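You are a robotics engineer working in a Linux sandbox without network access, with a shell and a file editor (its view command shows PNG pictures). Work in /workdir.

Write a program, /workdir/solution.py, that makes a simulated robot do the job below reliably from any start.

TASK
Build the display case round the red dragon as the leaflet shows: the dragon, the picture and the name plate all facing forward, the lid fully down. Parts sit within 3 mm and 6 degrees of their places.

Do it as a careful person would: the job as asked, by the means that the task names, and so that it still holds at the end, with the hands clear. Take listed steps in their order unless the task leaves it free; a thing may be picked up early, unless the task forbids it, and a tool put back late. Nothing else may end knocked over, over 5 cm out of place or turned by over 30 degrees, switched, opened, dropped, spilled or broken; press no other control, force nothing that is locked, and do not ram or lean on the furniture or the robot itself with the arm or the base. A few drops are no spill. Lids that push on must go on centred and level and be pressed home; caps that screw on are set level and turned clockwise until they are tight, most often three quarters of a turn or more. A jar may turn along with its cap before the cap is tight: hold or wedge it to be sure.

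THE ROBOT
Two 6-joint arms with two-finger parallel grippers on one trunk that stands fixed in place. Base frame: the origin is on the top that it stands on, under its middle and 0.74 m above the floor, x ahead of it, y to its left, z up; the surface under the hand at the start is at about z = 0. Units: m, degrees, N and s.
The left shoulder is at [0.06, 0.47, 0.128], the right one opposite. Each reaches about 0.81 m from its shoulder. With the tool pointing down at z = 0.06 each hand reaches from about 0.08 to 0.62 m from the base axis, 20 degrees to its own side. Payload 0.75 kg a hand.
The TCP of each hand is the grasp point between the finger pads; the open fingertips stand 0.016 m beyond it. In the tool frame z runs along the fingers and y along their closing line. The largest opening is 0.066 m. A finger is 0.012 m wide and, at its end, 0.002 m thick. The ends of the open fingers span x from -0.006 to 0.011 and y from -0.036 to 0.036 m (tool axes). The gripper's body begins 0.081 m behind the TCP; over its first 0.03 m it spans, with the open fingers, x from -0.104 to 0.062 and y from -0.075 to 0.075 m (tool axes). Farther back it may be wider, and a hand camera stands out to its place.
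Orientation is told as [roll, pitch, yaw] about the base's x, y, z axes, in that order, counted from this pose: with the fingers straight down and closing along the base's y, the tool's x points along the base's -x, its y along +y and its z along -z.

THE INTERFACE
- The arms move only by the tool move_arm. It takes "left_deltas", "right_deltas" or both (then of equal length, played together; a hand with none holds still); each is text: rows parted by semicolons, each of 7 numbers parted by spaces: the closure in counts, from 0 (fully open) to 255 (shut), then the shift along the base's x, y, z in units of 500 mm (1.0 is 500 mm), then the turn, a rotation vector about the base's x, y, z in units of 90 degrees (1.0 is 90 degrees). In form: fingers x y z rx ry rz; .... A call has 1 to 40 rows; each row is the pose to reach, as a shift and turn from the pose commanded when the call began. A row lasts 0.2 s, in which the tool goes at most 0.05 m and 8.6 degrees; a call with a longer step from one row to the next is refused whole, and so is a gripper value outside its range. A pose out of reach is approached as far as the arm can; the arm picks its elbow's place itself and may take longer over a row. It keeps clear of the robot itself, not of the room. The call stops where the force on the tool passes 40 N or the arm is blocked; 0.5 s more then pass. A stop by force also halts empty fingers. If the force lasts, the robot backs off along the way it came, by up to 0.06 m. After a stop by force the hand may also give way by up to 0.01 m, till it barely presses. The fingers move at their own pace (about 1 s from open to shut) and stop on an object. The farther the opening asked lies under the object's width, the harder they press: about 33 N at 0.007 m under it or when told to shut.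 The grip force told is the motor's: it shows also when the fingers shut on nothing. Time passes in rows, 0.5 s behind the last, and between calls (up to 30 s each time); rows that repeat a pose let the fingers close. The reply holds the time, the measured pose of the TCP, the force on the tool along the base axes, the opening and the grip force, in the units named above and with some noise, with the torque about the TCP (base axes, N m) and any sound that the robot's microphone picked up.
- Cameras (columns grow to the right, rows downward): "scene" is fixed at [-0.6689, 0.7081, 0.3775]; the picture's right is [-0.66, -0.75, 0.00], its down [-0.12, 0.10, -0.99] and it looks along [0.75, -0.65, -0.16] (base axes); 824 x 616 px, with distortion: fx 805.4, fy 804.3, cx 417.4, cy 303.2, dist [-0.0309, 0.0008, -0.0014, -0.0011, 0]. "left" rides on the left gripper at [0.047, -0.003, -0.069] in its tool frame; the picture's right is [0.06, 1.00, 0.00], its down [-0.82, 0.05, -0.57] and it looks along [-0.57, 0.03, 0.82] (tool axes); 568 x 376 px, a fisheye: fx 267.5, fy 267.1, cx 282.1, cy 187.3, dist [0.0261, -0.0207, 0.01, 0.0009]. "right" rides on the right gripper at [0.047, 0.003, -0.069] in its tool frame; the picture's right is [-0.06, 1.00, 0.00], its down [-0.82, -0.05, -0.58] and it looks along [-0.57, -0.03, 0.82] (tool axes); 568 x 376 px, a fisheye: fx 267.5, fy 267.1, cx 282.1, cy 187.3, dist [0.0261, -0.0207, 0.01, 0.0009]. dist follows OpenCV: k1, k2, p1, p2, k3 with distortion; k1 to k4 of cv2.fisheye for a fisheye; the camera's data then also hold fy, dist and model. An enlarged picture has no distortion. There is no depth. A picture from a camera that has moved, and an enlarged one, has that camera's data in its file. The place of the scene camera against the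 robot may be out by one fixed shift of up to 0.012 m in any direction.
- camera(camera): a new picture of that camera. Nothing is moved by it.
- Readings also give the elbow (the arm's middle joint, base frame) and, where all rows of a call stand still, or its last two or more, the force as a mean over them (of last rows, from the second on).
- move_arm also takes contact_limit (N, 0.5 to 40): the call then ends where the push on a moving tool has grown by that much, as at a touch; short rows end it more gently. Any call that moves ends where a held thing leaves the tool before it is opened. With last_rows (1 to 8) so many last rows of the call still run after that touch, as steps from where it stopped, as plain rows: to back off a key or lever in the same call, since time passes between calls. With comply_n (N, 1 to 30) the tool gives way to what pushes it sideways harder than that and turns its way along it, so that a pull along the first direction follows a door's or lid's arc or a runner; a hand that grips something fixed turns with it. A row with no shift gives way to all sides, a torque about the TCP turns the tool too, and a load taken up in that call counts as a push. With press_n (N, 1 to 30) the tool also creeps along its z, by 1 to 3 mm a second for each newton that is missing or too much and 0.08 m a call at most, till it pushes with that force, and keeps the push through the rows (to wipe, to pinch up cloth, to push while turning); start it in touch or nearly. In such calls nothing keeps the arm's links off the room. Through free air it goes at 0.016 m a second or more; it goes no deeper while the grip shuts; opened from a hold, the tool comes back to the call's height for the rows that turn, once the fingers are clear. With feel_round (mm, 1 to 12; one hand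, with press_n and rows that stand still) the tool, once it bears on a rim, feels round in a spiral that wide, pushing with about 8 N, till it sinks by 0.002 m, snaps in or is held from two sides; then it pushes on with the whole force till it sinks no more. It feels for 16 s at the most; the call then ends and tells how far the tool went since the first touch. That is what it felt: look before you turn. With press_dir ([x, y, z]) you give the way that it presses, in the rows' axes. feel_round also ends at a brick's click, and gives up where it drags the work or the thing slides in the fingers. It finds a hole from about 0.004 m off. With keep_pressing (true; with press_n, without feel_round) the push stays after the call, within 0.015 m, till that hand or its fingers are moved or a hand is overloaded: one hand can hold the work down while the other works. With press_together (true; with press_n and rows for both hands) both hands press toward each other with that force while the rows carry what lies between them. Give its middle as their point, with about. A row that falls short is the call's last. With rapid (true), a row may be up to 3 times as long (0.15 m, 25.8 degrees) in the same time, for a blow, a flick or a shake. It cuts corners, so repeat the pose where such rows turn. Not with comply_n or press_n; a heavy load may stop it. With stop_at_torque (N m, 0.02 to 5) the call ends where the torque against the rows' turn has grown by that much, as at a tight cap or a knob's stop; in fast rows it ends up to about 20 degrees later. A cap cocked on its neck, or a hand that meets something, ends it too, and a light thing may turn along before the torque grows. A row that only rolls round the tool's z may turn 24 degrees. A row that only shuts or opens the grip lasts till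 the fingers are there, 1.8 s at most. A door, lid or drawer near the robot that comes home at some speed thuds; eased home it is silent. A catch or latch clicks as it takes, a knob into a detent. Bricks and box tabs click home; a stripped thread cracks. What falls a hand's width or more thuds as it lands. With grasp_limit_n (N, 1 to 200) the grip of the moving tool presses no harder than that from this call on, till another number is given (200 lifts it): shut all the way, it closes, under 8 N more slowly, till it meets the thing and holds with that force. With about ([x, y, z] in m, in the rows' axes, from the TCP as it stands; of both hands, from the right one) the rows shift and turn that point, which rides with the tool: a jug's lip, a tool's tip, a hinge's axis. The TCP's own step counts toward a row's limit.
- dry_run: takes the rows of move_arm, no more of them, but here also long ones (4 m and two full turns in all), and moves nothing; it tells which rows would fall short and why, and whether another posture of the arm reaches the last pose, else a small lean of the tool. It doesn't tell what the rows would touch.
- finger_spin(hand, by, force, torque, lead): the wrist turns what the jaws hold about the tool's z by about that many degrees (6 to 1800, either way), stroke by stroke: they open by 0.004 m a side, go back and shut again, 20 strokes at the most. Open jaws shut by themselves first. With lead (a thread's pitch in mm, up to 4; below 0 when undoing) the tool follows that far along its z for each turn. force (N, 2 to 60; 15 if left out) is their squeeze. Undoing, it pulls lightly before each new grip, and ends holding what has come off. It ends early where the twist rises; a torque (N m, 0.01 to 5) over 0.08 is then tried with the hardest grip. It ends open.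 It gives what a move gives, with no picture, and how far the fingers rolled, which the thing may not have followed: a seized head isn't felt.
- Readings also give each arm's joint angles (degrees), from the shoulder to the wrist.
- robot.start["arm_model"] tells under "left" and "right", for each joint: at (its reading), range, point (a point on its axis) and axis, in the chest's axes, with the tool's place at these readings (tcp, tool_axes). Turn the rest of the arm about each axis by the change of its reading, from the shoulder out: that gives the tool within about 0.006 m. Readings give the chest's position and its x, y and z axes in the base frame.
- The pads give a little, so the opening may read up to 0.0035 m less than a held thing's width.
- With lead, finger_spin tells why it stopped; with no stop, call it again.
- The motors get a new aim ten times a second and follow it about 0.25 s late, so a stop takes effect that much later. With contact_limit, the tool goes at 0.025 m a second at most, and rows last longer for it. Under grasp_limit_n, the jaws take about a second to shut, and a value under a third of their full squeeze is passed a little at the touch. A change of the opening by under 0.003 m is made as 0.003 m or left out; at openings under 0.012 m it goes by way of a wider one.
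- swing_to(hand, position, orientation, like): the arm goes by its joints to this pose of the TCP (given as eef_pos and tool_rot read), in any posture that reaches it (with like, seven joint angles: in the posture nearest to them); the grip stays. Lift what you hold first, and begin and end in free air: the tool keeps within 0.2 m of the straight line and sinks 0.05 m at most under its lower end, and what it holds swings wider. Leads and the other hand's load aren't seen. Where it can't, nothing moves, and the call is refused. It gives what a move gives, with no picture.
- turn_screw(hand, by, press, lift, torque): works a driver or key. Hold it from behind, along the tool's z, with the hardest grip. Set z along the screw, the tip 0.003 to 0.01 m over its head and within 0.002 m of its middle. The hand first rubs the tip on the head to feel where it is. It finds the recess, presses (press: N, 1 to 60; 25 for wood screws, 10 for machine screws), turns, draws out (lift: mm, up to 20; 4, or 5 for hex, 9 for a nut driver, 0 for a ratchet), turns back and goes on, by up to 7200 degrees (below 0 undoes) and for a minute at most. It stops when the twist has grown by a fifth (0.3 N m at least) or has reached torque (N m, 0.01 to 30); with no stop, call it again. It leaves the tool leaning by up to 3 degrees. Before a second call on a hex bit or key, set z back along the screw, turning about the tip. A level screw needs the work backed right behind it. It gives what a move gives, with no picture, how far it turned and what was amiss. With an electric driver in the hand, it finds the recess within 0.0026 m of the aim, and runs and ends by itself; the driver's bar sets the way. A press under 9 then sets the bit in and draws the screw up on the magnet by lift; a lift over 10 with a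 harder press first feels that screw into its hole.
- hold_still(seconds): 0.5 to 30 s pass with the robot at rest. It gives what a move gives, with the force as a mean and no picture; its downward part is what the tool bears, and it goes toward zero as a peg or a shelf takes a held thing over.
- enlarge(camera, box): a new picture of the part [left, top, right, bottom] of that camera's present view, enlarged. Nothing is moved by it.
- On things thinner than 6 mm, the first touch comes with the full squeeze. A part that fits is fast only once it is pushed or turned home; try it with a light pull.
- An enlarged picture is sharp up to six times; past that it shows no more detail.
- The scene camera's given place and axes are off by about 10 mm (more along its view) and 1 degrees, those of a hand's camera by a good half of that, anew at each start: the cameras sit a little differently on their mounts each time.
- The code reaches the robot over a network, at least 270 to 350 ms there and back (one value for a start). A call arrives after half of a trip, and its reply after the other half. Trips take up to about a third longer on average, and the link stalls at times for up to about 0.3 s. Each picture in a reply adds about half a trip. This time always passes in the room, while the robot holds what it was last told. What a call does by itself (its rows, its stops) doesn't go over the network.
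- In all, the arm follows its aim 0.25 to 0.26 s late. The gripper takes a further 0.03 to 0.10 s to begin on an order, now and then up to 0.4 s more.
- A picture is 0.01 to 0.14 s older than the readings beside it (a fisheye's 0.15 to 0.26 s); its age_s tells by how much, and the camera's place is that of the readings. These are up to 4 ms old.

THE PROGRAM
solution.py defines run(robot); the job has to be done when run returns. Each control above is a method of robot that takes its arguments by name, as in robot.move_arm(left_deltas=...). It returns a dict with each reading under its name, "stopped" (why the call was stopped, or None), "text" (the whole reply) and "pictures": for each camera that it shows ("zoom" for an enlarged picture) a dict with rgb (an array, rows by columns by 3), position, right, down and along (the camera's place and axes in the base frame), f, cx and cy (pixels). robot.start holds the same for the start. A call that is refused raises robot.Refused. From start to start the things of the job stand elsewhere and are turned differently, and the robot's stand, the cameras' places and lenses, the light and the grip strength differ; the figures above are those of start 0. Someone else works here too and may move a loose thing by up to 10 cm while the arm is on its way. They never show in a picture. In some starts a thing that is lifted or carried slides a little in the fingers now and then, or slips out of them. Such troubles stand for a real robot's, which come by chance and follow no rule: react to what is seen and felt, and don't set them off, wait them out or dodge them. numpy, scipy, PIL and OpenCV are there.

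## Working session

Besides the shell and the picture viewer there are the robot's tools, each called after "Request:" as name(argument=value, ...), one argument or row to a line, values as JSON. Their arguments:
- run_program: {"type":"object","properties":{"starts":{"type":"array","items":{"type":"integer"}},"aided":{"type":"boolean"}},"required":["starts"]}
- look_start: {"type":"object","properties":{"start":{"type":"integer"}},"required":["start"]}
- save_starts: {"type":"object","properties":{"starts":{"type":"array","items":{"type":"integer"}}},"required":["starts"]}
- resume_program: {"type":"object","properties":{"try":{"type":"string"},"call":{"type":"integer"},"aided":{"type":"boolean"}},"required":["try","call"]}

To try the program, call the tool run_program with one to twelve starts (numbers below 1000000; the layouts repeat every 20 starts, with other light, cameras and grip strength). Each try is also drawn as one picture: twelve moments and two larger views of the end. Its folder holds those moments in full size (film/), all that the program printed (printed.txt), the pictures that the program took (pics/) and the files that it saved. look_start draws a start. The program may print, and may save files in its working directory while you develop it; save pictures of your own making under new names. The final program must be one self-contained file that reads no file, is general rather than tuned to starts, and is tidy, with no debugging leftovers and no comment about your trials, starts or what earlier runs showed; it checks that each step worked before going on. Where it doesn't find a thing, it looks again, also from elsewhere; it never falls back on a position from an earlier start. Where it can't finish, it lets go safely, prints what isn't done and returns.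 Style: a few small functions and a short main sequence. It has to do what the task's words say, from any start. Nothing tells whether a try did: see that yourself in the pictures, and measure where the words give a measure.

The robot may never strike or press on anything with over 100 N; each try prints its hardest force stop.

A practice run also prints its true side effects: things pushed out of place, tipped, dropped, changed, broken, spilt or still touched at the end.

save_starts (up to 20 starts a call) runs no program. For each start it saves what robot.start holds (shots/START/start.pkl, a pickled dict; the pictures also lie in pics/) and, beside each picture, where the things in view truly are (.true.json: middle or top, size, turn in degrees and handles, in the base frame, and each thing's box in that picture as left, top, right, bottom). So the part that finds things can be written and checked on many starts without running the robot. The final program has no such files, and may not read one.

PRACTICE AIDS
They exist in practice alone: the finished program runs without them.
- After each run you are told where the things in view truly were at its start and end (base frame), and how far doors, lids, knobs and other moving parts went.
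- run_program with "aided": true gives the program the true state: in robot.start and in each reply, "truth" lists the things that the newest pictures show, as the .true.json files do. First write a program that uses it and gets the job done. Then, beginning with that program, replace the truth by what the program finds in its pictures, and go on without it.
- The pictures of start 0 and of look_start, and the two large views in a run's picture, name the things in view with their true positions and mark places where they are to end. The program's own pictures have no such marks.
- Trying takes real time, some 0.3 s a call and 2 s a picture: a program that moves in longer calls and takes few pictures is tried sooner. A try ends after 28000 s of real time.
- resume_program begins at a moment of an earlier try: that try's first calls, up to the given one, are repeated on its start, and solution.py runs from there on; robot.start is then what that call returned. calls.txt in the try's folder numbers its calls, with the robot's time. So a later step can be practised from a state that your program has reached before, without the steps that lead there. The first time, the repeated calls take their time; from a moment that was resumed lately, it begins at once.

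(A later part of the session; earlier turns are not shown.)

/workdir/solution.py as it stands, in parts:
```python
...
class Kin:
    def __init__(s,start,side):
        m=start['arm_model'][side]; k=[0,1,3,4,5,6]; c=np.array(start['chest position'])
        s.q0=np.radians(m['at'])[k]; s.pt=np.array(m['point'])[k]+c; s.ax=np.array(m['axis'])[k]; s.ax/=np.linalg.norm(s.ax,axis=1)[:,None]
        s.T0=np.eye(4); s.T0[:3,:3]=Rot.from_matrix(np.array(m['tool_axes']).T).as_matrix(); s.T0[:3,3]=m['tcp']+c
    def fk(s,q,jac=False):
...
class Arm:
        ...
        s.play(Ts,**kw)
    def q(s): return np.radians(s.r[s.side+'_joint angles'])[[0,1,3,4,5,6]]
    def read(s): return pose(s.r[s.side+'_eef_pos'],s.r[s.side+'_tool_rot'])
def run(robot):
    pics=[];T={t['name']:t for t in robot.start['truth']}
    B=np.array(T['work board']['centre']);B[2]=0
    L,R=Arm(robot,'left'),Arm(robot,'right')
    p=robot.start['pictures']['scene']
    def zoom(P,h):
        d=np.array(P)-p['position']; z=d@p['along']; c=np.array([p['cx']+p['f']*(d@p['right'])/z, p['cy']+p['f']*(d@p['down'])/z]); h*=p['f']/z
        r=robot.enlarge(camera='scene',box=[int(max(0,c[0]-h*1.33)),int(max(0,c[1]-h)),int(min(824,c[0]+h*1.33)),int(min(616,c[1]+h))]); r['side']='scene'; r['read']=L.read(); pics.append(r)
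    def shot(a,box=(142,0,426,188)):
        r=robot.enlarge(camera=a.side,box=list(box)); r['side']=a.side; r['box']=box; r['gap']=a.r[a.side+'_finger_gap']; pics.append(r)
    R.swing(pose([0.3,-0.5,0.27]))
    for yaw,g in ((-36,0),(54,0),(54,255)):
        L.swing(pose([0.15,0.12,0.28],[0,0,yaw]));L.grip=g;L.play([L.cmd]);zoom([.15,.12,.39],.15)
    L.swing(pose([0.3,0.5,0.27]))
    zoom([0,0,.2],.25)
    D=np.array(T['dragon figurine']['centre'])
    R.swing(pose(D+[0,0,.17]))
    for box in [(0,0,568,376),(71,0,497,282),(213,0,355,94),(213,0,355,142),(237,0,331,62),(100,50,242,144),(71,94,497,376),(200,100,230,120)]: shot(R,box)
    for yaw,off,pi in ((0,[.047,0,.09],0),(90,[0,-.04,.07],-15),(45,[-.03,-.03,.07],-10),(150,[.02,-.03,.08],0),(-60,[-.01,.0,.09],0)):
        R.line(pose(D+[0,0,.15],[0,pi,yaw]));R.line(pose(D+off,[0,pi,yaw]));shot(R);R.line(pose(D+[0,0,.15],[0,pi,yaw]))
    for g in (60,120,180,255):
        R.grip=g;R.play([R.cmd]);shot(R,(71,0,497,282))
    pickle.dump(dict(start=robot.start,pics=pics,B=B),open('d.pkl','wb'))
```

View /tmp/a.png

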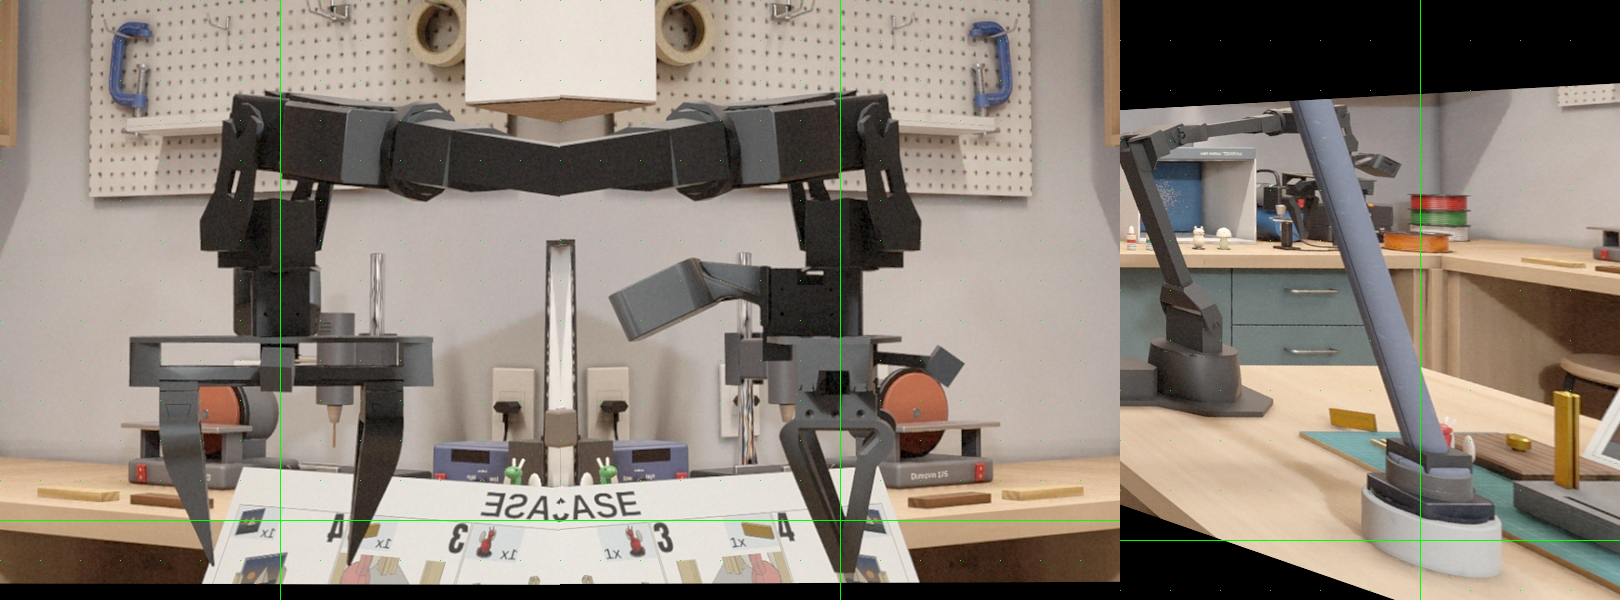

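```bash
mkdir -p /workdir/src && cd /workdir && cat > src/a_head.py <<'EOF'
"""Build the display case round the red dragon.

The hand cameras locate themselves on the cutting mat's grid, which calibrates each arm as it works.
Poses are 4x4 matrices in the mat's frame: origin on the table under the mat's middle, x away from
the robot, z up. Every part's own frame is upright and faces -x once the part is in its place.
"""
import itertools

import cv2
import numpy as np
from numpy.linalg import inv, norm
from scipy import ndimage
from scipy.spatial.transform import Rotation

MM = 0.001
DEG = np.pi / 180


class Failed(Exception):
    """A step didn't work."""


# ---------------------------------------------------------------- poses

def rigid(shift=(0, 0, 0), turn=(0, 0, 0)):
    """Poses from shifts and rotation vectors."""
    shift, turn = np.broadcast_arrays(np.asarray(shift, float), np.asarray(turn, float))
    pose = np.zeros(shift.shape[:-1] + (4, 4))
    pose[..., :3, :3] = Rotation.from_rotvec(turn.reshape(-1, 3).copy()).as_matrix().reshape(turn.shape + (3,))
    pose[..., :3, 3] = shift
    pose[..., 3, 3] = 1
    return pose


def turned(axes, *degrees):
    """A turn about the named axes, the leftmost outermost."""
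    return rigid(turn=Rotation.from_euler(axes.upper(), [degrees], degrees=True).as_rotvec()[0])


def raised(pose, height):
    return rigid((0, 0, height)) @ pose


def offset(pose, origin):
    """Shift and rotation vector that lead from origin to pose."""
    turn = pose[..., :3, :3] @ np.swapaxes(origin[..., :3, :3], -1, -2)
    vector = Rotation.from_matrix(turn.reshape(-1, 3, 3)).as_rotvec().reshape(turn.shape[:-1])
    return np.concatenate([pose[..., :3, 3] - origin[..., :3, 3], vector], -1)


def nudged(pose, step):
    """The pose after a shift and a turn about its own origin."""
    step = np.asarray(step, float)
    moved = rigid(turn=step[..., 3:]) @ pose
    moved[..., :3, 3] = pose[..., :3, 3] + step[..., :3]
    return moved


def carry(pose, points):
    """Points given in a pose's frame, seen from outside it."""
    return points @ np.swapaxes(pose[..., :3, :3], -1, -2) + pose[..., None, :3, 3]


def unit(vectors):
    return vectors / np.maximum(norm(vectors, axis=-1, keepdims=True), 1e-12)


def tilt(pose):
    """Angle between a pose's z axis and straight up."""
    return np.arccos(np.clip(pose[..., 2, 2], -1, 1))


EOF
cat > src/b_world.py <<'EOF'
# ---------------------------------------------------------------- the kit and the robot's bulk

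MAT_HALF, MAT_TOP = np.array([140, 290]) * MM, 8 * MM
GRID, BOLD_LINE = 10 * MM, np.array([29.85, 29.77]) * MM
DECK, POST_TOP, CASE_X, GROOVE = 38 * MM, 138 * MM, 10 * MM, 49.5 * MM
DOWN = turned('y', 180)


def block(low, high, frame=np.eye(4), rounding=0):
    """An obstacle: a box between two corners (mm), grown by a rounding."""
    low, high = np.array(low) * MM, np.array(high) * MM
    return inv(frame @ rigid((low + high) / 2)), (high - low) / 2, rounding * MM


GROUND = [block((-2000, -2000, -100), (2000, 2000, 0)), block((-140, -290, -9), (140, 290, 8)),
          block((-82, -64, 0), (74, 64, 38))]
FURNITURE = [block((3.5 + x, y - 6.5, 0), (16.5 + x, y + 6.5, 138)) for x in (-49, 49) for y in (-49, 49)] + [
    block((-99, 150, 0), (99, 220, 32)), block((-80, -245, 0), (-60, -205, 14)),
    block((0, -300, -20), (150, 300, 310), rigid((0.155, 0, 0)) @ turned('y', 25))]


def robot_blocks(base):
    """The robot's mast and the feet of its arms."""
    mast = base @ rigid((0.008, 0, 0.09)) @ turned('y', -18.3)
    foot = [block((-17, -42, 0), (17, 42, 62), base @ turned('z', angle)) for angle in (0, 45, 90, 135)]
    arms = [block((-130, y, 0), (60, y, 30), base, 100) for y in (-470, 470)]
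    return foot + arms + [block((0, 0, 0), (0, 0, 800), mast, 18), block((0, 0, 0), (0, 0, 75), base, 34)]


def hand_balls(gap):
    """Balls (x, y, z, radius) that fill the gripper, in the tool's frame."""
    balls = [(50, 0, -78, 16), (30, 0, -88, 8), (-90, 0, -118, 29), (-55, 0, -122, 24), (-12, 0, -115, 30),
             (0, 0, -150, 36), (0, 0, -195, 38)]
    balls += [(x, y, -88, 15) for x in (-11, 9) for y in range(-64, 65, 16)]
    for z, width, radius in ((14, 6, 2), (9, 8, 3), (2, 11, 4.5), (-7, 14, 6.5), (-17, 18, 8.5),
                             (-29, 22, 10), (-48, 29, 12), (-65, 23, 12)):
        balls += [(x * (width - radius), y * (gap / MM / 2 + radius), z, radius) for x in (-1, 1) for y in (-1, 1)]
    return np.array(balls) * MM


def clearance(poses, balls, blocks):
    """For each pose, the least distance from the balls that it carries to the blocks."""
    least = np.full(poses.shape[:-2], np.inf)
    for into, half, rounding in blocks:
        out = abs(carry(into @ poses, balls[:, :3])) - half
        distance = norm(np.maximum(out, 0), axis=-1) + np.minimum(out.max(-1), 0)
        least = np.minimum(least, (distance - balls[:, 3]).min(-1) - rounding)
    return least


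EOF
cat > src/c_view.py <<'EOF'
# ---------------------------------------------------------------- pictures

NEAR_VIEW, WIDE_VIEW = (142, 0, 426, 188), (71, 0, 497, 282)


def camera_pose(picture):
    axes = np.array([picture['right'], picture['down'], picture['along']]).T
    return rigid(picture['position'], Rotation.from_matrix(axes).as_rotvec())


class View:
    """An undistorted picture and the pose of its camera."""

    def __init__(self, picture, pose):
        self.rgb = picture['rgb'].astype(np.float32)
        self.log = np.log(cv2.GaussianBlur(self.rgb, (0, 0), 1.0) + 6)
        self.focal, self.centre = picture['f'], np.array([picture['cx'], picture['cy']])
        self.pose = pose

    def project(self, points):
        local = (points - self.pose[:3, 3]) @ self.pose[:3, :3]
        return self.centre + self.focal * local[..., :2] / np.maximum(local[..., 2:], 5 * MM)

    def rays(self, pixels):
        """Lines of sight in the camera's frame."""
        flat = (pixels - self.centre) / self.focal
        return np.concatenate([flat, np.ones_like(flat[..., :1])], -1)

    def on_level(self, pixels, height):
        rays = self.rays(pixels) @ self.pose[:3, :3].T
        return self.pose[:3, 3] + rays * (height - self.pose[2, 3]) / np.minimum(rays[..., 2:], -1e-3)

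    def shows(self, pixels, border=2):
        return ((pixels >= border) & (pixels < np.array(self.rgb.shape[1::-1]) - 1 - border)).all(-1)

    def teal(self):
        red, green, blue = np.moveaxis(self.log, -1, 0)
        return (green - red > 0.18) & (blue - red > 0.1) & (abs(blue - green) < 0.3)


def sample(image, pixels):
    """Interpolated values at a 2-D array of pixels."""
    return cv2.remap(image, pixels.astype(np.float32), None, cv2.INTER_LINEAR, borderMode=cv2.BORDER_REPLICATE)


def grid_marks(view):
    """Points on the mat's lines: their rays, the mat axis that each one fixes, and their contrast."""
    mat = cv2.morphologyEx(view.teal().astype(np.uint8), cv2.MORPH_CLOSE, np.ones((5, 5)))
    mat = cv2.erode(mat, np.ones((9, 9)), borderValue=0) > 0
    if mat.sum() < 4000:
        raise Failed('the mat is not in view')
    grey = cv2.GaussianBlur(np.log(view.rgb @ np.float32([0.5, 0.35, 0.15]) + 10), (0, 0), 1.3)
    gy, gx = np.gradient(grey)
    (gxy, gxx), gyy = np.gradient(gx), np.gradient(gy, axis=0)
    spread = np.hypot((gxx - gyy) / 2, gxy)
    ridge = np.maximum(spread - (gxx + gyy) / 2, 1e-6)
    angle = np.arctan2(*(cv2.GaussianBlur(part * ridge, (0, 0), 2) for part in (-2 * gxy, gyy - gxx))) / 2
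    across = np.stack([np.cos(angle), np.sin(angle)], -1)
    crest = (gx * across[..., 0] + gy * across[..., 1]) / ridge
    found = mat & (abs(crest) < 0.55) & (ridge > 1.5 * np.median(spread[mat])) & (spread > 0.3 * ridge)
    pixels = np.argwhere(found)[:, ::-1] + crest[found, None] * across[found]
    spots = view.on_level(pixels, MAT_TOP)
    run = abs(view.on_level(pixels + across[found] @ [[0, 1], [-1, 0]], MAT_TOP) - spots)[:, :2]
    good = (run.min(1) < 0.45 * run.max(1)) & (unit(spots - view.pose[:3, 3])[:, 2] < -0.4)
    axis = run.argmin(1)[good]
    if np.bincount(axis, minlength=2).min() < 100:
        raise Failed('too few of the mat\'s lines are in view')
    return view.rays(pixels[good]), axis, ridge[found][good]


def search_grid(guess, rays, axis, weight, doubt):
    """The camera pose near the guess, up to whole squares, that makes the marks most periodic."""
    height = guess[2, 3] - MAT_TOP
    scales = height + np.arange(-0.2 * doubt, 0.2 * doubt, 1.5 * MM)
    shears = np.arange(-1.5 * doubt * height, 1.5 * doubt * height, 1.5 * MM)
    groups = [group[::len(group) // 500 + 1] for group in (np.flatnonzero(axis == k) for k in (0, 1))]
    best, pose = 0, guess
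    for lean in itertools.product(np.arange(-doubt, doubt + 1e-6, 1.25 * DEG), repeat=2):
        leaning, waves = nudged(guess, (0, 0, 0, *lean, 0)), []
        for k, group in enumerate(groups):
            sight = rays[group] @ leaning[:3, :3].T
            phase = 2j * np.pi / GRID * sight[:, :2] / sight[:, 2:]
            share = weight[group] / weight[group].sum()
            waves.append(np.exp(np.outer(scales, phase[:, k])) * share
                         @ np.exp(np.outer(phase[:, 1 - k], shears * (2 * k - 1))))
        power = abs(waves[0]) + abs(waves[1])
        if power.max() > best:
            best, (i, j) = power.max(), np.unravel_index(power.argmax(), power.shape)
            pose = rigid(turn=(0, 0, np.arctan2(shears[j], scales[i]))) @ leaning
            pose[:2, 3] = np.angle([wave[i, j] for wave in waves]) * GRID / (2 * np.pi)
            pose[2, 3] = np.hypot(scales[i], shears[j]) + MAT_TOP
    return pose


def locate_camera(view, doubt):
    """The camera's pose from the mat's grid, and the root of its information matrix."""
    rays, axis, contrast = grid_marks(view)
    weight = np.minimum(contrast / np.percentile(contrast, 80), 1) ** 2
    pose = search_grid(view.pose, rays, axis, weight, doubt)
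    for scale in np.array([2, 2, 1.5, 1, 1, 0.7, 0.5, 0.4, 0.3, 0.3]) * MM:
        sight, height = rays @ pose[:3, :3].T, pose[2, 3] - MAT_TOP
        slope = -sight[np.arange(len(axis)), axis] / sight[:, 2]
        place = (pose[axis, 3] + height * slope) / GRID
        miss = (place - place.round()) * GRID
        by_shift = np.eye(3)[axis] + np.outer(slope, (0, 0, 1))
        jacobian = np.hstack([by_shift, np.cross(sight, by_shift) * -height / sight[:, 2:]])
        weighted = jacobian.T * weight * unit(sight)[:, 2] ** 2 / (1 + (miss / scale) ** 2) ** 2
        pose = nudged(pose, -np.linalg.solve(weighted @ jacobian, weighted @ miss))
    on_line = abs(miss) < 0.8 * MM
    for k in (0, 1):
        mine = on_line & (axis == k)
        line = place[mine].round().astype(int) % 5
        boldness = np.bincount(line, contrast[mine], 5) / (np.bincount(line, minlength=5) + 5)
        if weight[mine].sum() < 0.7 * weight[axis == k].sum() or boldness.max() < 1.2 * np.sort(boldness)[-2]:
            raise Failed('the mat\'s grid is unclear')
        pose[k, 3] += BOLD_LINE[k] - GRID * boldness.argmax()
        pose[k, 3] += 5 * GRID * np.round((view.pose[k, 3] - pose[k, 3]) / (5 * GRID))
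    return pose, np.linalg.cholesky(weighted @ jacobian).T / (2 * MM)


def mat_middle(view):
    """Where the mat's outline best covers the teal in a view."""
    cell = 4 * MM
    x, y = np.meshgrid(np.arange(-0.5, 0.5, cell), np.arange(-0.8, 0.8, cell), indexing='ij')
    spots = np.stack([x + view.pose[0, 3], y + view.pose[1, 3], np.full_like(x, MAT_TOP)], -1)
    pixels = view.project(spots)
    table = (view.log[..., 0] - view.log[..., 2] > 0.15) & (view.rgb[..., 0] > 90)
    votes = sample(view.teal() - np.float32(0.5) * table, pixels) * view.shows(pixels)
    cover = ndimage.uniform_filter(votes, (2 * MAT_HALF / cell).round().astype(int), mode='constant')
    if cover.max() < 0.1:
        raise Failed('the mat is not in view')
    return spots.reshape(-1, 3)[cover.argmax()] * (1, 1, 0)


EOF
cat > src/e_arm.py <<'EOF'
# ---------------------------------------------------------------- the arms

JOINTS = [0, 1, 3, 4, 5, 6]
FRICTION = np.array([0.27, 0.45, 0.4, 0.1, 0.15, 0.3]) * DEG
SAG = np.array([0, 1.8, 1.4, 1.4, 1.4, 0]) * DEG
FULL_GAP = 66 * MM


class Chain:
    """Kinematics of one arm in the robot's base frame; joint angles may be stacked."""

    def __init__(self, model, chest):
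        self.points = np.array(model['point'])[JOINTS] + chest
        self.axes = unit(np.array(model['axis'])[JOINTS])
        self.limits = np.radians(model['range'])[JOINTS]
        self.tool = rigid(np.add(model['tcp'], chest),
                          Rotation.from_matrix(np.transpose(model['tool_axes'])).as_rotvec())
        links = self.links(-np.radians(model['at'])[JOINTS])
        self.points = carry(links, self.points[:, None])[:, 0]
        self.axes = np.einsum('nij,nj->ni', links[:, :3, :3], self.axes)
        self.tool = links[-1] @ self.tool

    def links(self, angles):
        moves = rigid(self.points, angles[..., None] * self.axes) @ rigid(-self.points)
        for k in range(1, 6):
            moves[..., k, :, :] = moves[..., k - 1, :, :] @ moves[..., k, :, :]
        return moves

    def forward(self, angles):
        return self.links(angles)[..., -1, :, :] @ self.tool

    def levers(self, angles):
        """The lever arm of the hand's weight about each joint."""
        links = self.links(angles)
        weight = carry(links[..., -1, :, :] @ self.tool, np.array([[0, 0, -0.12]]))
        axes = np.einsum('...nij,nj->...ni', links[..., :3, :3], self.axes)
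        return np.cross(weight - carry(links, self.points[:, None])[..., 0, :], axes)[..., 2]

    def inverse(self, poses):
        """Joint angles, elbow up; a pose out of reach gets an elbow angle beyond its limit."""
        def angle(k, old, new):
            axis = self.axes[k]
            return np.arctan2(np.cross(old, new) @ axis, (old * new).sum(-1) - (old @ axis) * (new @ axis))

        def wrist_now():
            return carry(self.links(angles)[..., 2, :, :], self.points[4:5])[..., 0, :] - self.points[1]

        moves = poses @ inv(self.tool)
        wrist = carry(moves, self.points[4:5])[..., 0, :] - self.points[1]
        upper, fore = self.points[2] - self.points[1], self.points[4] - self.points[2]
        cosine = ((wrist ** 2).sum(-1) - upper @ upper - fore @ fore) / (2 * norm(upper) * norm(fore))
        angles = np.zeros(poses.shape[:-2] + (6,))
        angles[..., 2] = np.arccos(np.clip(cosine, -1, 1)) - angle(2, upper, fore)
        in_plane = unit(fore * (1, 1, 0)) * norm(wrist[..., :2], axis=-1, keepdims=True) + wrist * (0, 0, 1)
        angles[..., 1] = angle(1, wrist_now(), in_plane)
        angles[..., 0] = angle(0, fore, wrist)
        rest = (inv(self.links(angles)[..., 2, :, :]) @ moves)[..., :3, :3]
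        roll = self.axes[3] * np.sign(self.axes[3] @ self.axes[5])
        angles[..., 4] = np.arccos(np.clip(rest @ self.axes[5] @ roll, -1, 1))
        angles[..., 3] = angle(3, np.cross(self.axes[4], self.axes[5]), rest @ self.axes[5])
        rest = (inv(self.links(angles)[..., 4, :, :]) @ moves)[..., :3, :3]
        angles[..., 5] = angle(5, self.axes[4], rest @ self.axes[4])
        return angles

    def slack(self, angles):
        """How far the joints are from their limits, a straight elbow and a straight wrist."""
        low = np.maximum(self.limits[:, 0], np.radians([-175, -104, 30, -120, 12, -175]))
        return np.minimum(angles - low, self.limits[:, 1] - angles).min(-1) - 3 * DEG


class Calibration:
    """Where a hand truly is: errors of the base, the joints' zeros, their flex and the camera's mount."""
    SPREAD = np.r_[[30 * MM] * 3, [1 * DEG] * 3, [3 * DEG] * 6, [1.5 * DEG] * 6, [4 * MM] * 3, [0.5 * DEG] * 3]

    def __init__(self, chain, eye):
        self.chain, self.nominal_eye = chain, eye
        self.base = np.eye(4)
        self.errors, self.prior, self.stiffness = np.zeros(24), np.zeros(24), np.diag(1 / self.SPREAD)
        self.fixes = []

    def eye(self, errors=None):
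        """The camera's pose in the tool's frame."""
        return nudged(self.nominal_eye, (self.errors if errors is None else errors)[18:])

    def stand(self, errors):
        return self.base @ rigid(errors[:3], errors[3:6])

    def tool(self, angles, errors=None):
        errors = self.errors if errors is None else errors
        return self.stand(errors) @ self.chain.forward(
            angles + errors[6:12] + errors[12:18] * self.chain.levers(angles))

    def angles(self, poses):
        bent = self.chain.inverse(inv(self.stand(self.errors)) @ poses)
        return bent - self.errors[6:12] - self.errors[12:18] * self.chain.levers(bent - self.errors[6:12])

    def add(self, angles, camera, information):
        """Refit to one more located camera pose; fixes from like postures count most."""
        self.fixes.append((angles, camera, inv(information.T @ information)))
        postures, cameras, spreads = map(np.array, zip(*self.fixes))
        distance = 0.1 + np.minimum(norm(postures - angles, axis=1) * 3, 1)
        distance[:-1] += 0.2
        spreads = spreads + distance[:, None, None] ** 2 * np.diag(np.repeat([0.4 * MM, 0.1 * DEG], 3) ** 2)
        whiten = inv(np.linalg.cholesky(spreads))

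        def misfit(errors):
            miss = offset(self.tool(postures, errors) @ self.eye(errors), cameras)
            return np.r_[(whiten @ miss[..., None]).ravel(), self.stiffness @ (errors - self.prior)]

        for _ in range(3):
            now = misfit(self.errors)
            slopes = np.array([misfit(self.errors + step) - now for step in np.eye(24) * 1e-5]).T / 1e-5
            self.errors = self.errors - np.linalg.lstsq(slopes, now, rcond=None)[0]


class Hand:
    """One arm with its gripper and camera, steered by true poses in the mat's frame."""

    def __init__(self, robot, side):
        self.robot, self.side = robot, side
        self.chain = Chain(robot.start['arm_model'][side], np.array(robot.start['chest position']))
        self.read(robot.start)
        at_start = self.chain.forward(np.radians(robot.start['arm_model'][side]['at'])[JOINTS])
        self.model = Calibration(self.chain, inv(at_start) @ camera_pose(robot.start['pictures'][side]))
        self.lens = robot.start['pictures'][side]
        self.opening = FULL_GAP
        self.forget_command()

    def read(self, reply):
        told = turned('zyx', *reply[self.side + '_tool_rot'][::-1]) @ DOWN
        told[:3, 3] = reply[self.side + '_eef_pos']
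        self.angles = self.chain.inverse(told)
        self.gap = reply[self.side + '_finger_gap']

    def forget_command(self):
        self.drift = np.zeros(6)
        self.command = self.aim(self.angles)

    def aim(self, angles):
        """The pose to command so that the soft, sticking joints come to rest at these angles."""
        return self.chain.forward(angles + FRICTION * self.drift - SAG * self.chain.levers(angles))

    @property
    def pose(self):
        return self.model.tool(self.angles)

    def play(self, path, free=True):
        """Move through joint angles, one row each; in free air the miss corrects later commands."""
        aims = []
        for before, angles in zip([self.angles, *path], path):
            self.drift = np.clip(self.drift + (angles - before) / (0.05 * DEG), -1, 1)
            aims.append(self.aim(angles))
        for first in range(0, len(aims), 40):
            self.send(np.array(aims[first:first + 40]))
        if free:
            miss = offset(self.chain.forward(self.angles), self.chain.forward(path[-1]))
            self.command = nudged(self.command, miss * (1 if norm(miss[:3]) > 2 * MM else 0.6))

    def send(self, aims, **options):
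        closure = 255 * (1 - self.opening / FULL_GAP)
        rows = offset(aims, self.command) / np.repeat([0.5, 90 * DEG], 3)
        text = '; '.join(' '.join([f'{closure:.0f}'] + [f'{value:.6f}' for value in row]) for row in rows)
        reply = self.robot.move_arm(**{self.side + '_deltas': text}, **options)
        self.read(reply)
        self.command = aims[-1]
        if reply['stopped']:
            self.forget_command()
            raise Failed(f'the {self.side} arm was stopped: {reply["stopped"]}')

    def fingers(self, opening, force=200):
        self.opening = opening
        self.send(self.command[None], grasp_limit_n=force)

    def between(self, start, end, step):
        """Joint angles from start to end, in steps that move the tool no farther than given."""
        shares = np.linspace(0, 1, 9)[:, None]
        poses = self.chain.forward(start + shares * (end - start))
        moves = offset(poses[1:], poses[:-1]) * 8
        count = int(max(norm(moves[:, :3], axis=1).max() / step, norm(moves[:, 3:], axis=1).max() / (6.5 * DEG))) + 1
        return list(np.linspace(start, end, count + 1)[1:])

    def straight(self, start, end, step):
        """Joint angles along a straight line between two poses."""
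        move = offset(end, start)
        count = int(max(norm(move[:3]) / step, norm(move[3:]) / (6 * DEG))) + 1
        path = self.model.angles(nudged(start, np.linspace(0, move, count + 1)[1:]))
        if self.chain.slack(path).min() < -2.5 * DEG:
            raise Failed(f'the {self.side} arm cannot reach that far')
        return list(path)

    def slide(self, goal, step=15 * MM, free=True):
        self.play(self.straight(self.pose, goal, step), free)

    def look(self, box=NEAR_VIEW):
        picture = self.robot.enlarge(camera=self.side, box=[int(edge) for edge in box])['pictures']['zoom']
        self.angles = self.chain.inverse(camera_pose(picture) @ inv(self.model.nominal_eye))
        return View(picture, self.pose @ self.model.eye())

    def look_at(self, point, radius):
        """An enlarged view of a ball round a point."""
        x, y, z = carry(inv(self.pose @ self.model.eye()), point[None])[0]
        middle = unit(np.array([x, y])) * np.arctan2(np.hypot(x, y), z) * self.lens['f']
        half = np.clip(self.lens['f'] * radius / norm((x, y, z)), 45, 140) * np.array([1, 0.66])
        middle = np.clip(middle + (self.lens['cx'], self.lens['cy']), half, self.lens['rgb'].shape[1::-1] - half)
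        return self.look((*(middle - half), *(middle + half)))

    def fix(self, box=NEAR_VIEW):
        """Look, and calibrate on the mat's grid if it shows; view.located tells whether it did."""
        view = self.look(box)
        try:
            view.pose, information = locate_camera(view, (2.5 if len(self.model.fixes) > 2 else 8.75) * DEG)
            self.model.add(self.angles, view.pose, information)
            view.pose, view.located = self.pose @ self.model.eye(), True
        except Failed:
            view.located = False
        return view


EOF
cat > src/f_plan.py <<'EOF'
# ---------------------------------------------------------------- getting about

class Bench:
    """Both hands and what is known of the parts."""

    def __init__(self, robot):
        self.hands = [Hand(robot, 'left'), Hand(robot, 'right')]
        self.parts = []

    def blocks(self, hand, without=None):
        parts = [part.block() for part in self.parts if part.pose is not None and part is not without]
        return FURNITURE + robot_blocks(hand.model.base) + parts

    def other(self, hand):
        return self.hands[hand is self.hands[0]]


def routes(hand, goal):
    """Ways to a pose: straight up, across by the joints, and straight down, the lowest first."""
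    here = hand.pose
    for level in (0, 0.12, 0.16, 0.19, 0.22, 0.25, 0.28):
        for rise, fall in ((level, level), (level, level - 0.04), (level - 0.04, level)):
            tops = [raised(pose, max(height - pose[2, 3], 0)) for pose, height in ((here, rise), (goal, fall))]
            try:
                up, down = hand.straight(here, tops[0], 25 * MM), hand.straight(tops[1], goal, 25 * MM)
            except Failed:
                continue
            yield np.array(up + hand.between(up[-1], hand.model.angles(tops[1]), 35 * MM) + down)


def travel(bench, hand, goal, load=None):
    """Bring a hand, and the part it holds, to a pose without touching anything."""
    balls = hand_balls(max(hand.gap, hand.opening))
    if load is not None:
        balls = np.vstack([balls, load.balls_in_hand()])
    blocks = GROUND + bench.blocks(hand, load)
    ends = np.array([hand.pose, goal])
    end_room = clearance(ends, balls, blocks)
    best, best_path = -8 * MM, None
    for path in routes(hand, goal):
        if hand.chain.slack(path).min() < -2.5 * DEG:
            continue
        poses = hand.model.tool(np.linspace(np.vstack([hand.angles, path[:-1]]), path, 3, endpoint=False))
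        away = norm(poses[..., None, :2, 3] - ends[:, :2, 3], axis=-1)
        wanted = np.minimum((end_room - 2 * MM + 0.3 * away).min(-1), 15 * MM)
        spare = (clearance(poses, balls, blocks) - wanted).min()
        if spare > best:
            best, best_path = spare, path
        if spare >= 0:
            break
    if best_path is None:
        raise Failed(f'the {hand.side} arm has no free way')
    hand.play(best_path)


def park(bench, hand):
    """Move a hand out to its own side."""
    goal = hand.model.tool(np.radians([5, -22, 102, 0, 100, 5]))
    if norm(goal[:3, 3] - hand.pose[:3, 3]) > 30 * MM:
        travel(bench, hand, goal)


def find_mat(hand):
    """Tie a hand's calibration to the mat, from high above the table."""
    inward = 1 if hand.side == 'right' else -1
    for x, y in ((0.27, 0.17), (0.33, 0.2), (0.2, 0.15), (0.28, 0.32)):
        above = hand.chain.inverse(rigid((x, -inward * y, 0.26)) @ DOWN)
        hand.play(hand.between(hand.angles, above, 35 * MM))
        try:
            wide = hand.look((0, 0, *hand.lens['rgb'].shape[1::-1]))
            near = hand.look()
            wide.pose, information = locate_camera(near, 8.75 * DEG)
            middle = np.round(mat_middle(wide) / (5 * GRID)) * 5 * GRID
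        except Failed:
            continue
        camera = rigid(-middle) @ wide.pose
        hand.model.base = rigid((camera[:3, 3] - near.pose[:3, 3]) * (1, 1, 0))
        hand.model.add(hand.angles, camera, information)
        return
    raise Failed('the work board was not found')


def view_from(bench, hand, point, distance, slant=0, bearing=None):
    """Put the hand's camera at about this distance from a point, off the vertical by slant (degrees)."""
    eye = hand.model.eye()
    sight = unit(eye[:3, :3] @ (0, -0.62, 1))
    grid = np.array(list(itertools.product((1, 1.15, 1.35), (slant, slant + 12, abs(slant - 12), slant + 25),
                                           range(0, 360, 20), range(0, 360, 20))), float)
    scale, lean, side, yaw = grid.T
    flat = np.stack([-np.sin(side * DEG), np.cos(side * DEG), 0 * side], -1)
    poses = rigid(point, flat * lean[:, None] * DEG) @ rigid(turn=np.outer(yaw * DEG, (0, 0, 1))) @ DOWN
    poses = poses @ rigid(-eye[:3, 3] - np.outer(distance * scale, sight))
    angles = hand.model.angles(poses)
    cost = 3 * scale + abs(lean - slant) / 15 + 0.4 * norm(angles - hand.angles, axis=1)
    if bearing is not None:
        cost += 3 * (1 - np.cos((side - bearing) * DEG))
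    usable = np.flatnonzero(hand.chain.slack(angles) > 2 * DEG)
    usable = usable[clearance(poses[usable], hand_balls(hand.opening), GROUND + bench.blocks(hand)) > 20 * MM]
    for k in usable[np.argsort(cost[usable])][:1]:
        travel(bench, hand, poses[k])
        return hand.fix()
    raise Failed(f'the {hand.side} camera cannot look there')


EOF
cat > dev/collect.py <<'EOF'
import pickle
class Thing:
    def __init__(s,t): s.pose=rigid(t['centre']);s.t=t
    def block(s):
        h=np.array([3,48,50] if 'pane' in s.t['name'] else [65,65,17] if 'lid' in s.t['name'] else [40,40,45]); return block(-h,h,s.pose)
def run(robot):
    bench=Bench(robot);L,R=bench.hands
    T=robot.start['truth'];B=np.array([t for t in T if t['name']=='work board'][0]['centre'])*[1,1,0]
    rec=[];moves=[];state={'tag':'','truth':{t['name']:t for t in T}}
    enl=robot.enlarge
    for h in bench.hands:
        def look(box=NEAR_VIEW,h=h,orig=h.look):
            v=orig(box);rec.append((v,dict(side=h.side,box=box,angles=h.angles,gap=h.gap,tag=state['tag'],truth=dict(state['truth']))));return v
        h.look=look
        def send(aims,h=h,orig=h.send,**k):
            d=offset(aims[-1],h.command);orig(aims,**k);moves.append((h.side,d,h.drift.copy(),h.angles.copy()))
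        h.send=send
    class W:
        def __getattr__(s,n):
            def f(**k):
                r=getattr(robot,n)(**k);state['truth'].update({t['name']:t for t in r.get('truth',[])})
                for key in r:
                    if 'reach' in key: print(key,r[key])
                return r
            return f
    L.robot=R.robot=W()
    try:
        for t in T:
            if t['name'] in('acrylic pane','backdrop panel','dragon figurine','case lid'): bench.parts.append(Thing(dict(t,centre=t['centre']-B)))
        state['tag']='mat'
        for h in bench.hands: find_mat(h)
        park(bench,R);state['tag']='rack'
        for p,d,s,b in (((0,.185,.05),.22,0,None),((0,.185,.05),.22,25,150),((0,0,.04),.24,10,90)): view_from(bench,L,np.array(p),d,s,b);L.look(WIDE_VIEW)
        park(bench,L)
        state['tag']='survey'
        for p in ((-.07,-.22,0),(.06,-.24,0),(-.1,0,0)): view_from(bench,R,np.array(p),.3);R.look(WIDE_VIEW)
        for n,rad in (('case lid',0),('name plate',.05),('dragon figurine',.06)):
            state['tag']=n
            for s,b in ((0,None),(30,-130),(30,-30)):
                p=state['truth'][n]['centre']-B
                view_from(bench,R,p,.19,s,b)
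                if rad: R.look_at(p,rad)
                elif s: break
    except Failed as e: print('FAILED',e)
    finally:
        print(''.join(str(int(v.located)) for v,i in rec if hasattr(v,'located')),[(np.round((h.model.base[:3,3]+B)*1e3)).tolist() for h in bench.hands])
        pickle.dump(dict(B=B,start={k:v for k,v in robot.start.items() if k!='pictures'},moves=moves,cal={h.side:dict(errors=h.model.errors,fixes=h.model.fixes,eye=h.model.nominal_eye,base=h.model.base) for h in bench.hands},
            views=[dict(i,rgb=v.rgb.astype(np.uint8),f=v.focal,cx=v.centre[0],cy=v.centre[1],pose=v.pose,located=getattr(v,'located',None)) for v,i in rec]),open('d.pkl','wb'))
EOF
cat > dev/lib.py <<'EOF'
import glob as _g, pickle, sys, time
for _f in sorted(_g.glob('/workdir/src/*.py')): exec(compile(open(_f).read(),_f,'exec'))
from PIL import Image
np.set_printoptions(precision=2,suppress=True,linewidth=200)
def save(ims,cols=3,name='/tmp/a.png',scale=1):
    ims=[cv2.resize(np.clip(i,0,255).astype(np.uint8),None,fx=scale,fy=scale,interpolation=cv2.INTER_AREA) for i in ims]
    h=max(i.shape[0] for i in ims);w=max(i.shape[1] for i in ims);o=np.zeros((h*((len(ims)+cols-1)//cols),w*cols,3),np.uint8)
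    for k,i in enumerate(ims): o[k//cols*h:k//cols*h+i.shape[0],k%cols*w:k%cols*w+i.shape[1]]=i if i.ndim==3 else i[...,None]
    Image.fromarray(o).save(name)
EOF
cat > /tmp/t.py <<'EOF'
exec(open('/workdir/dev/lib.py').read())
class Rb: pass
for s in (0,7,15):
    r=Rb();r.start=pickle.load(open(f'shots/{s}/start.pkl','rb'))
    for side in ('left','right'):
        h=Hand(r,side);q=np.random.uniform([-1,-.5,.6,-1,.3,-3],[1.5,1,2.2,1,2,3],(500,6))
        T=h.chain.forward(q);q2=h.chain.inverse(T)
        print(h.angles/DEG,r.start[side+'_joint angles'],abs(q2-q).max(0)/DEG,abs(offset(h.chain.forward(q2),T)).max(0)*1e3)
d=pickle.load(open('runs/005_start19/d.pkl','rb'))
p=d['pics'][15]['pictures']['zoom'];v=View(p,rigid(-d['B'])@camera_pose(p));t=time.time();P,I=locate_camera(v,8.75*DEG);print(time.time()-t,offset(P,v.pose)/np.repeat([MM,DEG],3),np.sqrt(np.diag(inv(I.T@I)))/np.repeat([MM,DEG],3))
EOF
python3 /tmp/t.py; cat src/*.py dev/collect.py > solution.py
```

```text
[  2.25   2.56  69.74  -1.02 108.58   1.68] [51.4, 14.6, 0.0, 69.7, 0.1, 97.0, 51.1] [130.68  12.12   0.08 147.43  48.62 348.18] [450.33 479.36  95.99   0.13   0.12   0.11]
[-101.19  -92.84   74.51 -177.44  162.63   80.6 ] [51.0, 11.2, 0.0, 74.6, 0.2, 95.5, 50.4] [207.86 229.89   0.04 234.86 118.07 346.53] [276.01 275.24  27.32   0.16   0.16   0.14]
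[-147.59  -77.24   32.82  178.89  136.82   31.07] [63.4, 37.3, 0.0, 32.9, 0.0, 111.1, 62.8] [210.98 235.58   0.02 232.51 117.73 343.02] [290.16 304.48  34.85   0.02   0.02   0.02]
[29.81 -1.79 83.83  0.4  99.05 29.83] [5.6, 0.8, 0.0, 83.9, -0.1, 96.4, 5.5] [155.72   6.47   0.12 164.31  24.23 347.21] [237.9  241.58  20.99   0.12   0.11   0.11]
[ 47.89 -14.63  89.58   0.61 106.11  48.  ] [14.5, -9.7, 0.0, 89.6, -0.1, 101.3, 14.5] [146.65   7.69   0.08 219.31  32.32 343.37] [315.77 326.98  40.44   0.09   0.09   0.08]
[ 61.37 -24.12  99.45   1.13 105.25  61.72] [0.1, -3.7, 0.0, 99.5, 0.0, 85.5, 0.1] [118.61  20.61   0.11 118.63  62.27 350.52] [558.53 575.42 160.23   0.16   0.16   0.14]
0.8961982727050781 [-3.35 11.53 -4.    0.44 -3.29  0.94] [0.65 0.48 0.13 0.08 0.12 0.02]
```

```bash
cd /workdir && python3 - <<'EOF'
s=open('src/e_arm.py').read()
s=s.replace("        in_plane = unit(fore * (1, 1, 0)) * norm","        ahead = np.cross(self.axes[1], (0, 0, 1))\n        in_plane = ahead * norm").replace("angle(0, fore, wrist)","angle(0, ahead, wrist)")
open('src/e_arm.py','w').write(s)
EOF
python3 /tmp/t.py; cat src/*.py dev/collect.py > solution.py
```

```text
[51.46 14.56 69.74  0.04 97.01 51.21] [51.4, 14.6, 0.0, 69.7, 0.1, 97.0, 51.1] [179.85   3.06   0.08 186.02  24.32  21.83] [0.11 0.11 0.11 0.1  0.11 0.11]
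[50.97 11.2  74.51  0.21 95.52 50.34] [51.0, 11.2, 0.0, 74.6, 0.2, 95.5, 50.4] [184.26   0.28   0.04 183.27  30.77  16.37] [0.09 0.1  0.08 0.17 0.17 0.17]
[ 63.36  37.4   32.82  -0.02 111.23  62.81] [63.4, 37.3, 0.0, 32.9, 0.0, 111.1, 62.8] [180.2    2.68   0.02 208.3   22.44 340.29] [0.12 0.11 0.04 0.02 0.02 0.02]
[ 5.57  0.85 83.83 -0.09 96.47  5.52] [5.6, 0.8, 0.0, 83.9, -0.1, 96.4, 5.5] [180.08   4.65   0.12 187.31  32.25  20.63] [0.17 0.17 0.16 0.11 0.11 0.1 ]
[ 14.55  -9.65  89.58  -0.1  101.28  14.48] [14.5, -9.7, 0.0, 89.6, -0.1, 101.3, 14.5] [0.34 0.04 0.08 0.46 0.11 0.15] [0.1  0.1  0.07 0.09 0.09 0.08]
[ 0.04 -3.76 99.45  0.   85.55  0.09] [0.1, -3.7, 0.0, 99.5, 0.0, 85.5, 0.1] [179.9    4.6    0.1  199.67  23.69  21.99] [0.17 0.17 0.16 0.16 0.16 0.15]
0.9192092418670654 [-3.35 11.53 -4.    0.44 -3.29  0.94] [0.65 0.48 0.13 0.08 0.12 0.02]
```

Request:
run_program(
  starts=[5,11],
  aided=true,
)

```text
start 5: the program ran to its end; ended at 73 s after 48 calls; force stops 0; side effects: none; picture: runs/009_start5/film.png
truly, at the start (base frame, m): dragon figurine middle [0.29, -0.32, 0.014], turned 174.0 degrees; name plate middle [0.206, -0.162, 0.02], turned -90.0 degrees; backdrop panel middle [0.379, 0.23, 0.058], turned -90.0 degrees; acrylic pane middle [0.319, 0.23, 0.058], turned -90.0 degrees; acrylic pane middle [0.259, 0.23, 0.058], turned -90.0 degrees; acrylic pane middle [0.199, 0.23, 0.058], turned -90.0 degrees; case lid middle [0.345, -0.14, 0.025], turned -90.0 degrees; case plinth middle [0.286, 0.045, 0.073], turned -90.0 degrees; work board middle [0.29, 0.045, 0.016], turned -90.0 degrees; display case leaflet middle [0.55, 0.045, 0.133], turned -90.0 degrees
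truly, at the end (base frame, m): dragon figurine middle [0.29, -0.32, 0.014], turned 174.0 degrees; name plate middle [0.206, -0.162, 0.02], turned -90.0 degrees; backdrop panel middle [0.379, 0.23, 0.058], turned -90.0 degrees; acrylic pane middle [0.319, 0.23, 0.058], turned -90.0 degrees; acrylic pane middle [0.259, 0.23, 0.058], turned -90.0 degrees; acrylic pane middle [0.199, 0.23, 0.058], turned -90.0 degrees; case lid middle [0.345, -0.14, 0.025], turned -90.0 degrees; case plinth middle [0.286, 0.045, 0.073], turned -90.0 degrees; work board middle [0.29, 0.045, 0.016], turned -90.0 degrees; display case leaflet middle [0.55, 0.045, 0.133], turned -90.0 degrees
11111111111111 [[-1.0, 2.0, 0.0], [3.0, -6.0, 0.0]]

start 11: the program ran to its end; ended at 74 s after 48 calls; force stops 0; side effects: none; picture: runs/009_start11/film.png
truly, at the start (base frame, m): dragon figurine middle [0.116, -0.228, 0.049], turned -46.0 degrees; name plate middle [0.081, -0.013, 0.008], turned -117.0 degrees; backdrop panel middle [0.329, 0.18, 0.058], turned -90.0 degrees; acrylic pane middle [0.269, 0.18, 0.058], turned -90.0 degrees; acrylic pane middle [0.209, 0.18, 0.058], turned -90.0 degrees; acrylic pane middle [0.149, 0.18, 0.058], turned -90.0 degrees; case lid middle [0.295, -0.19, 0.025], turned -90.0 degrees; display case leaflet middle [0.503, -0.071, 0.133], turned -89.0 degrees; case plinth middle [0.236, -0.005, 0.073], turned -90.0 degrees; work board middle [0.24, -0.005, 0.016], turned -90.0 degrees
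truly, at the end (base frame, m): dragon figurine middle [0.116, -0.228, 0.049], turned -46.0 degrees; name plate middle [0.081, -0.013, 0.008], turned -117.0 degrees; backdrop panel middle [0.329, 0.18, 0.058], turned -90.0 degrees; acrylic pane middle [0.269, 0.18, 0.058], turned -90.0 degrees; acrylic pane middle [0.209, 0.18, 0.058], turned -90.0 degrees; acrylic pane middle [0.149, 0.18, 0.058], turned -90.0 degrees; case lid middle [0.295, -0.19, 0.025], turned -90.0 degrees; case plinth middle [0.236, -0.005, 0.073], turned -90.0 degrees; work board middle [0.24, -0.005, 0.016], turned -90.0 degrees; display case leaflet middle [0.503, -0.071, 0.133], turned -89.0 degrees
11111111111111 [[3.0, -1.0, 0.0], [-7.0, 7.0, 0.0]]
```

```bash
cd /workdir && cat >> dev/lib.py <<'EOF'
def load(run):
    d=pickle.load(open(_g.glob(f'/workdir/runs/{run}/d.pkl')[0],'rb'))
    out=[]
    for i in d['views']:
        v=View(i,i['pose']);v.i=i;v.located=i['located'];out.append(v)
    d['V']=out;return d
EOF
rm -f /tmp/a.png; python3 - <<'EOF'
exec(open('/workdir/dev/lib.py').read())
a,b=load('009_start5'),load('009_start11')
print([(n,v.i['tag'][:4],int(v.focal)) for n,v in enumerate(a['V'])])
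save([a['V'][k].rgb for k in (10,13,21,25)]+[b['V'][k].rgb for k in (15,19,21,27)],4,scale=.75)
EOF
```

```text
[(0, 'mat', 132), (1, 'mat', 398), (2, 'mat', 132), (3, 'mat', 398), (4, 'rack', 398), (5, 'rack', 221), (6, 'rack', 398), (7, 'rack', 221), (8, 'rack', 398), (9, 'rack', 221), (10, 'surv', 398), (11, 'surv', 221), (12, 'surv', 398), (13, 'surv', 221), (14, 'surv', 398), (15, 'surv', 221), (16, 'case', 398), (17, 'case', 398), (18, 'name', 398), (19, 'name', 880), (20, 'name', 398), (21, 'name', 880), (22, 'name', 398), (23, 'name', 880), (24, 'drag', 398), (25, 'drag', 720), (26, 'drag', 398), (27, 'drag', 735), (28, 'drag', 398), (29, 'drag', 716)]
```

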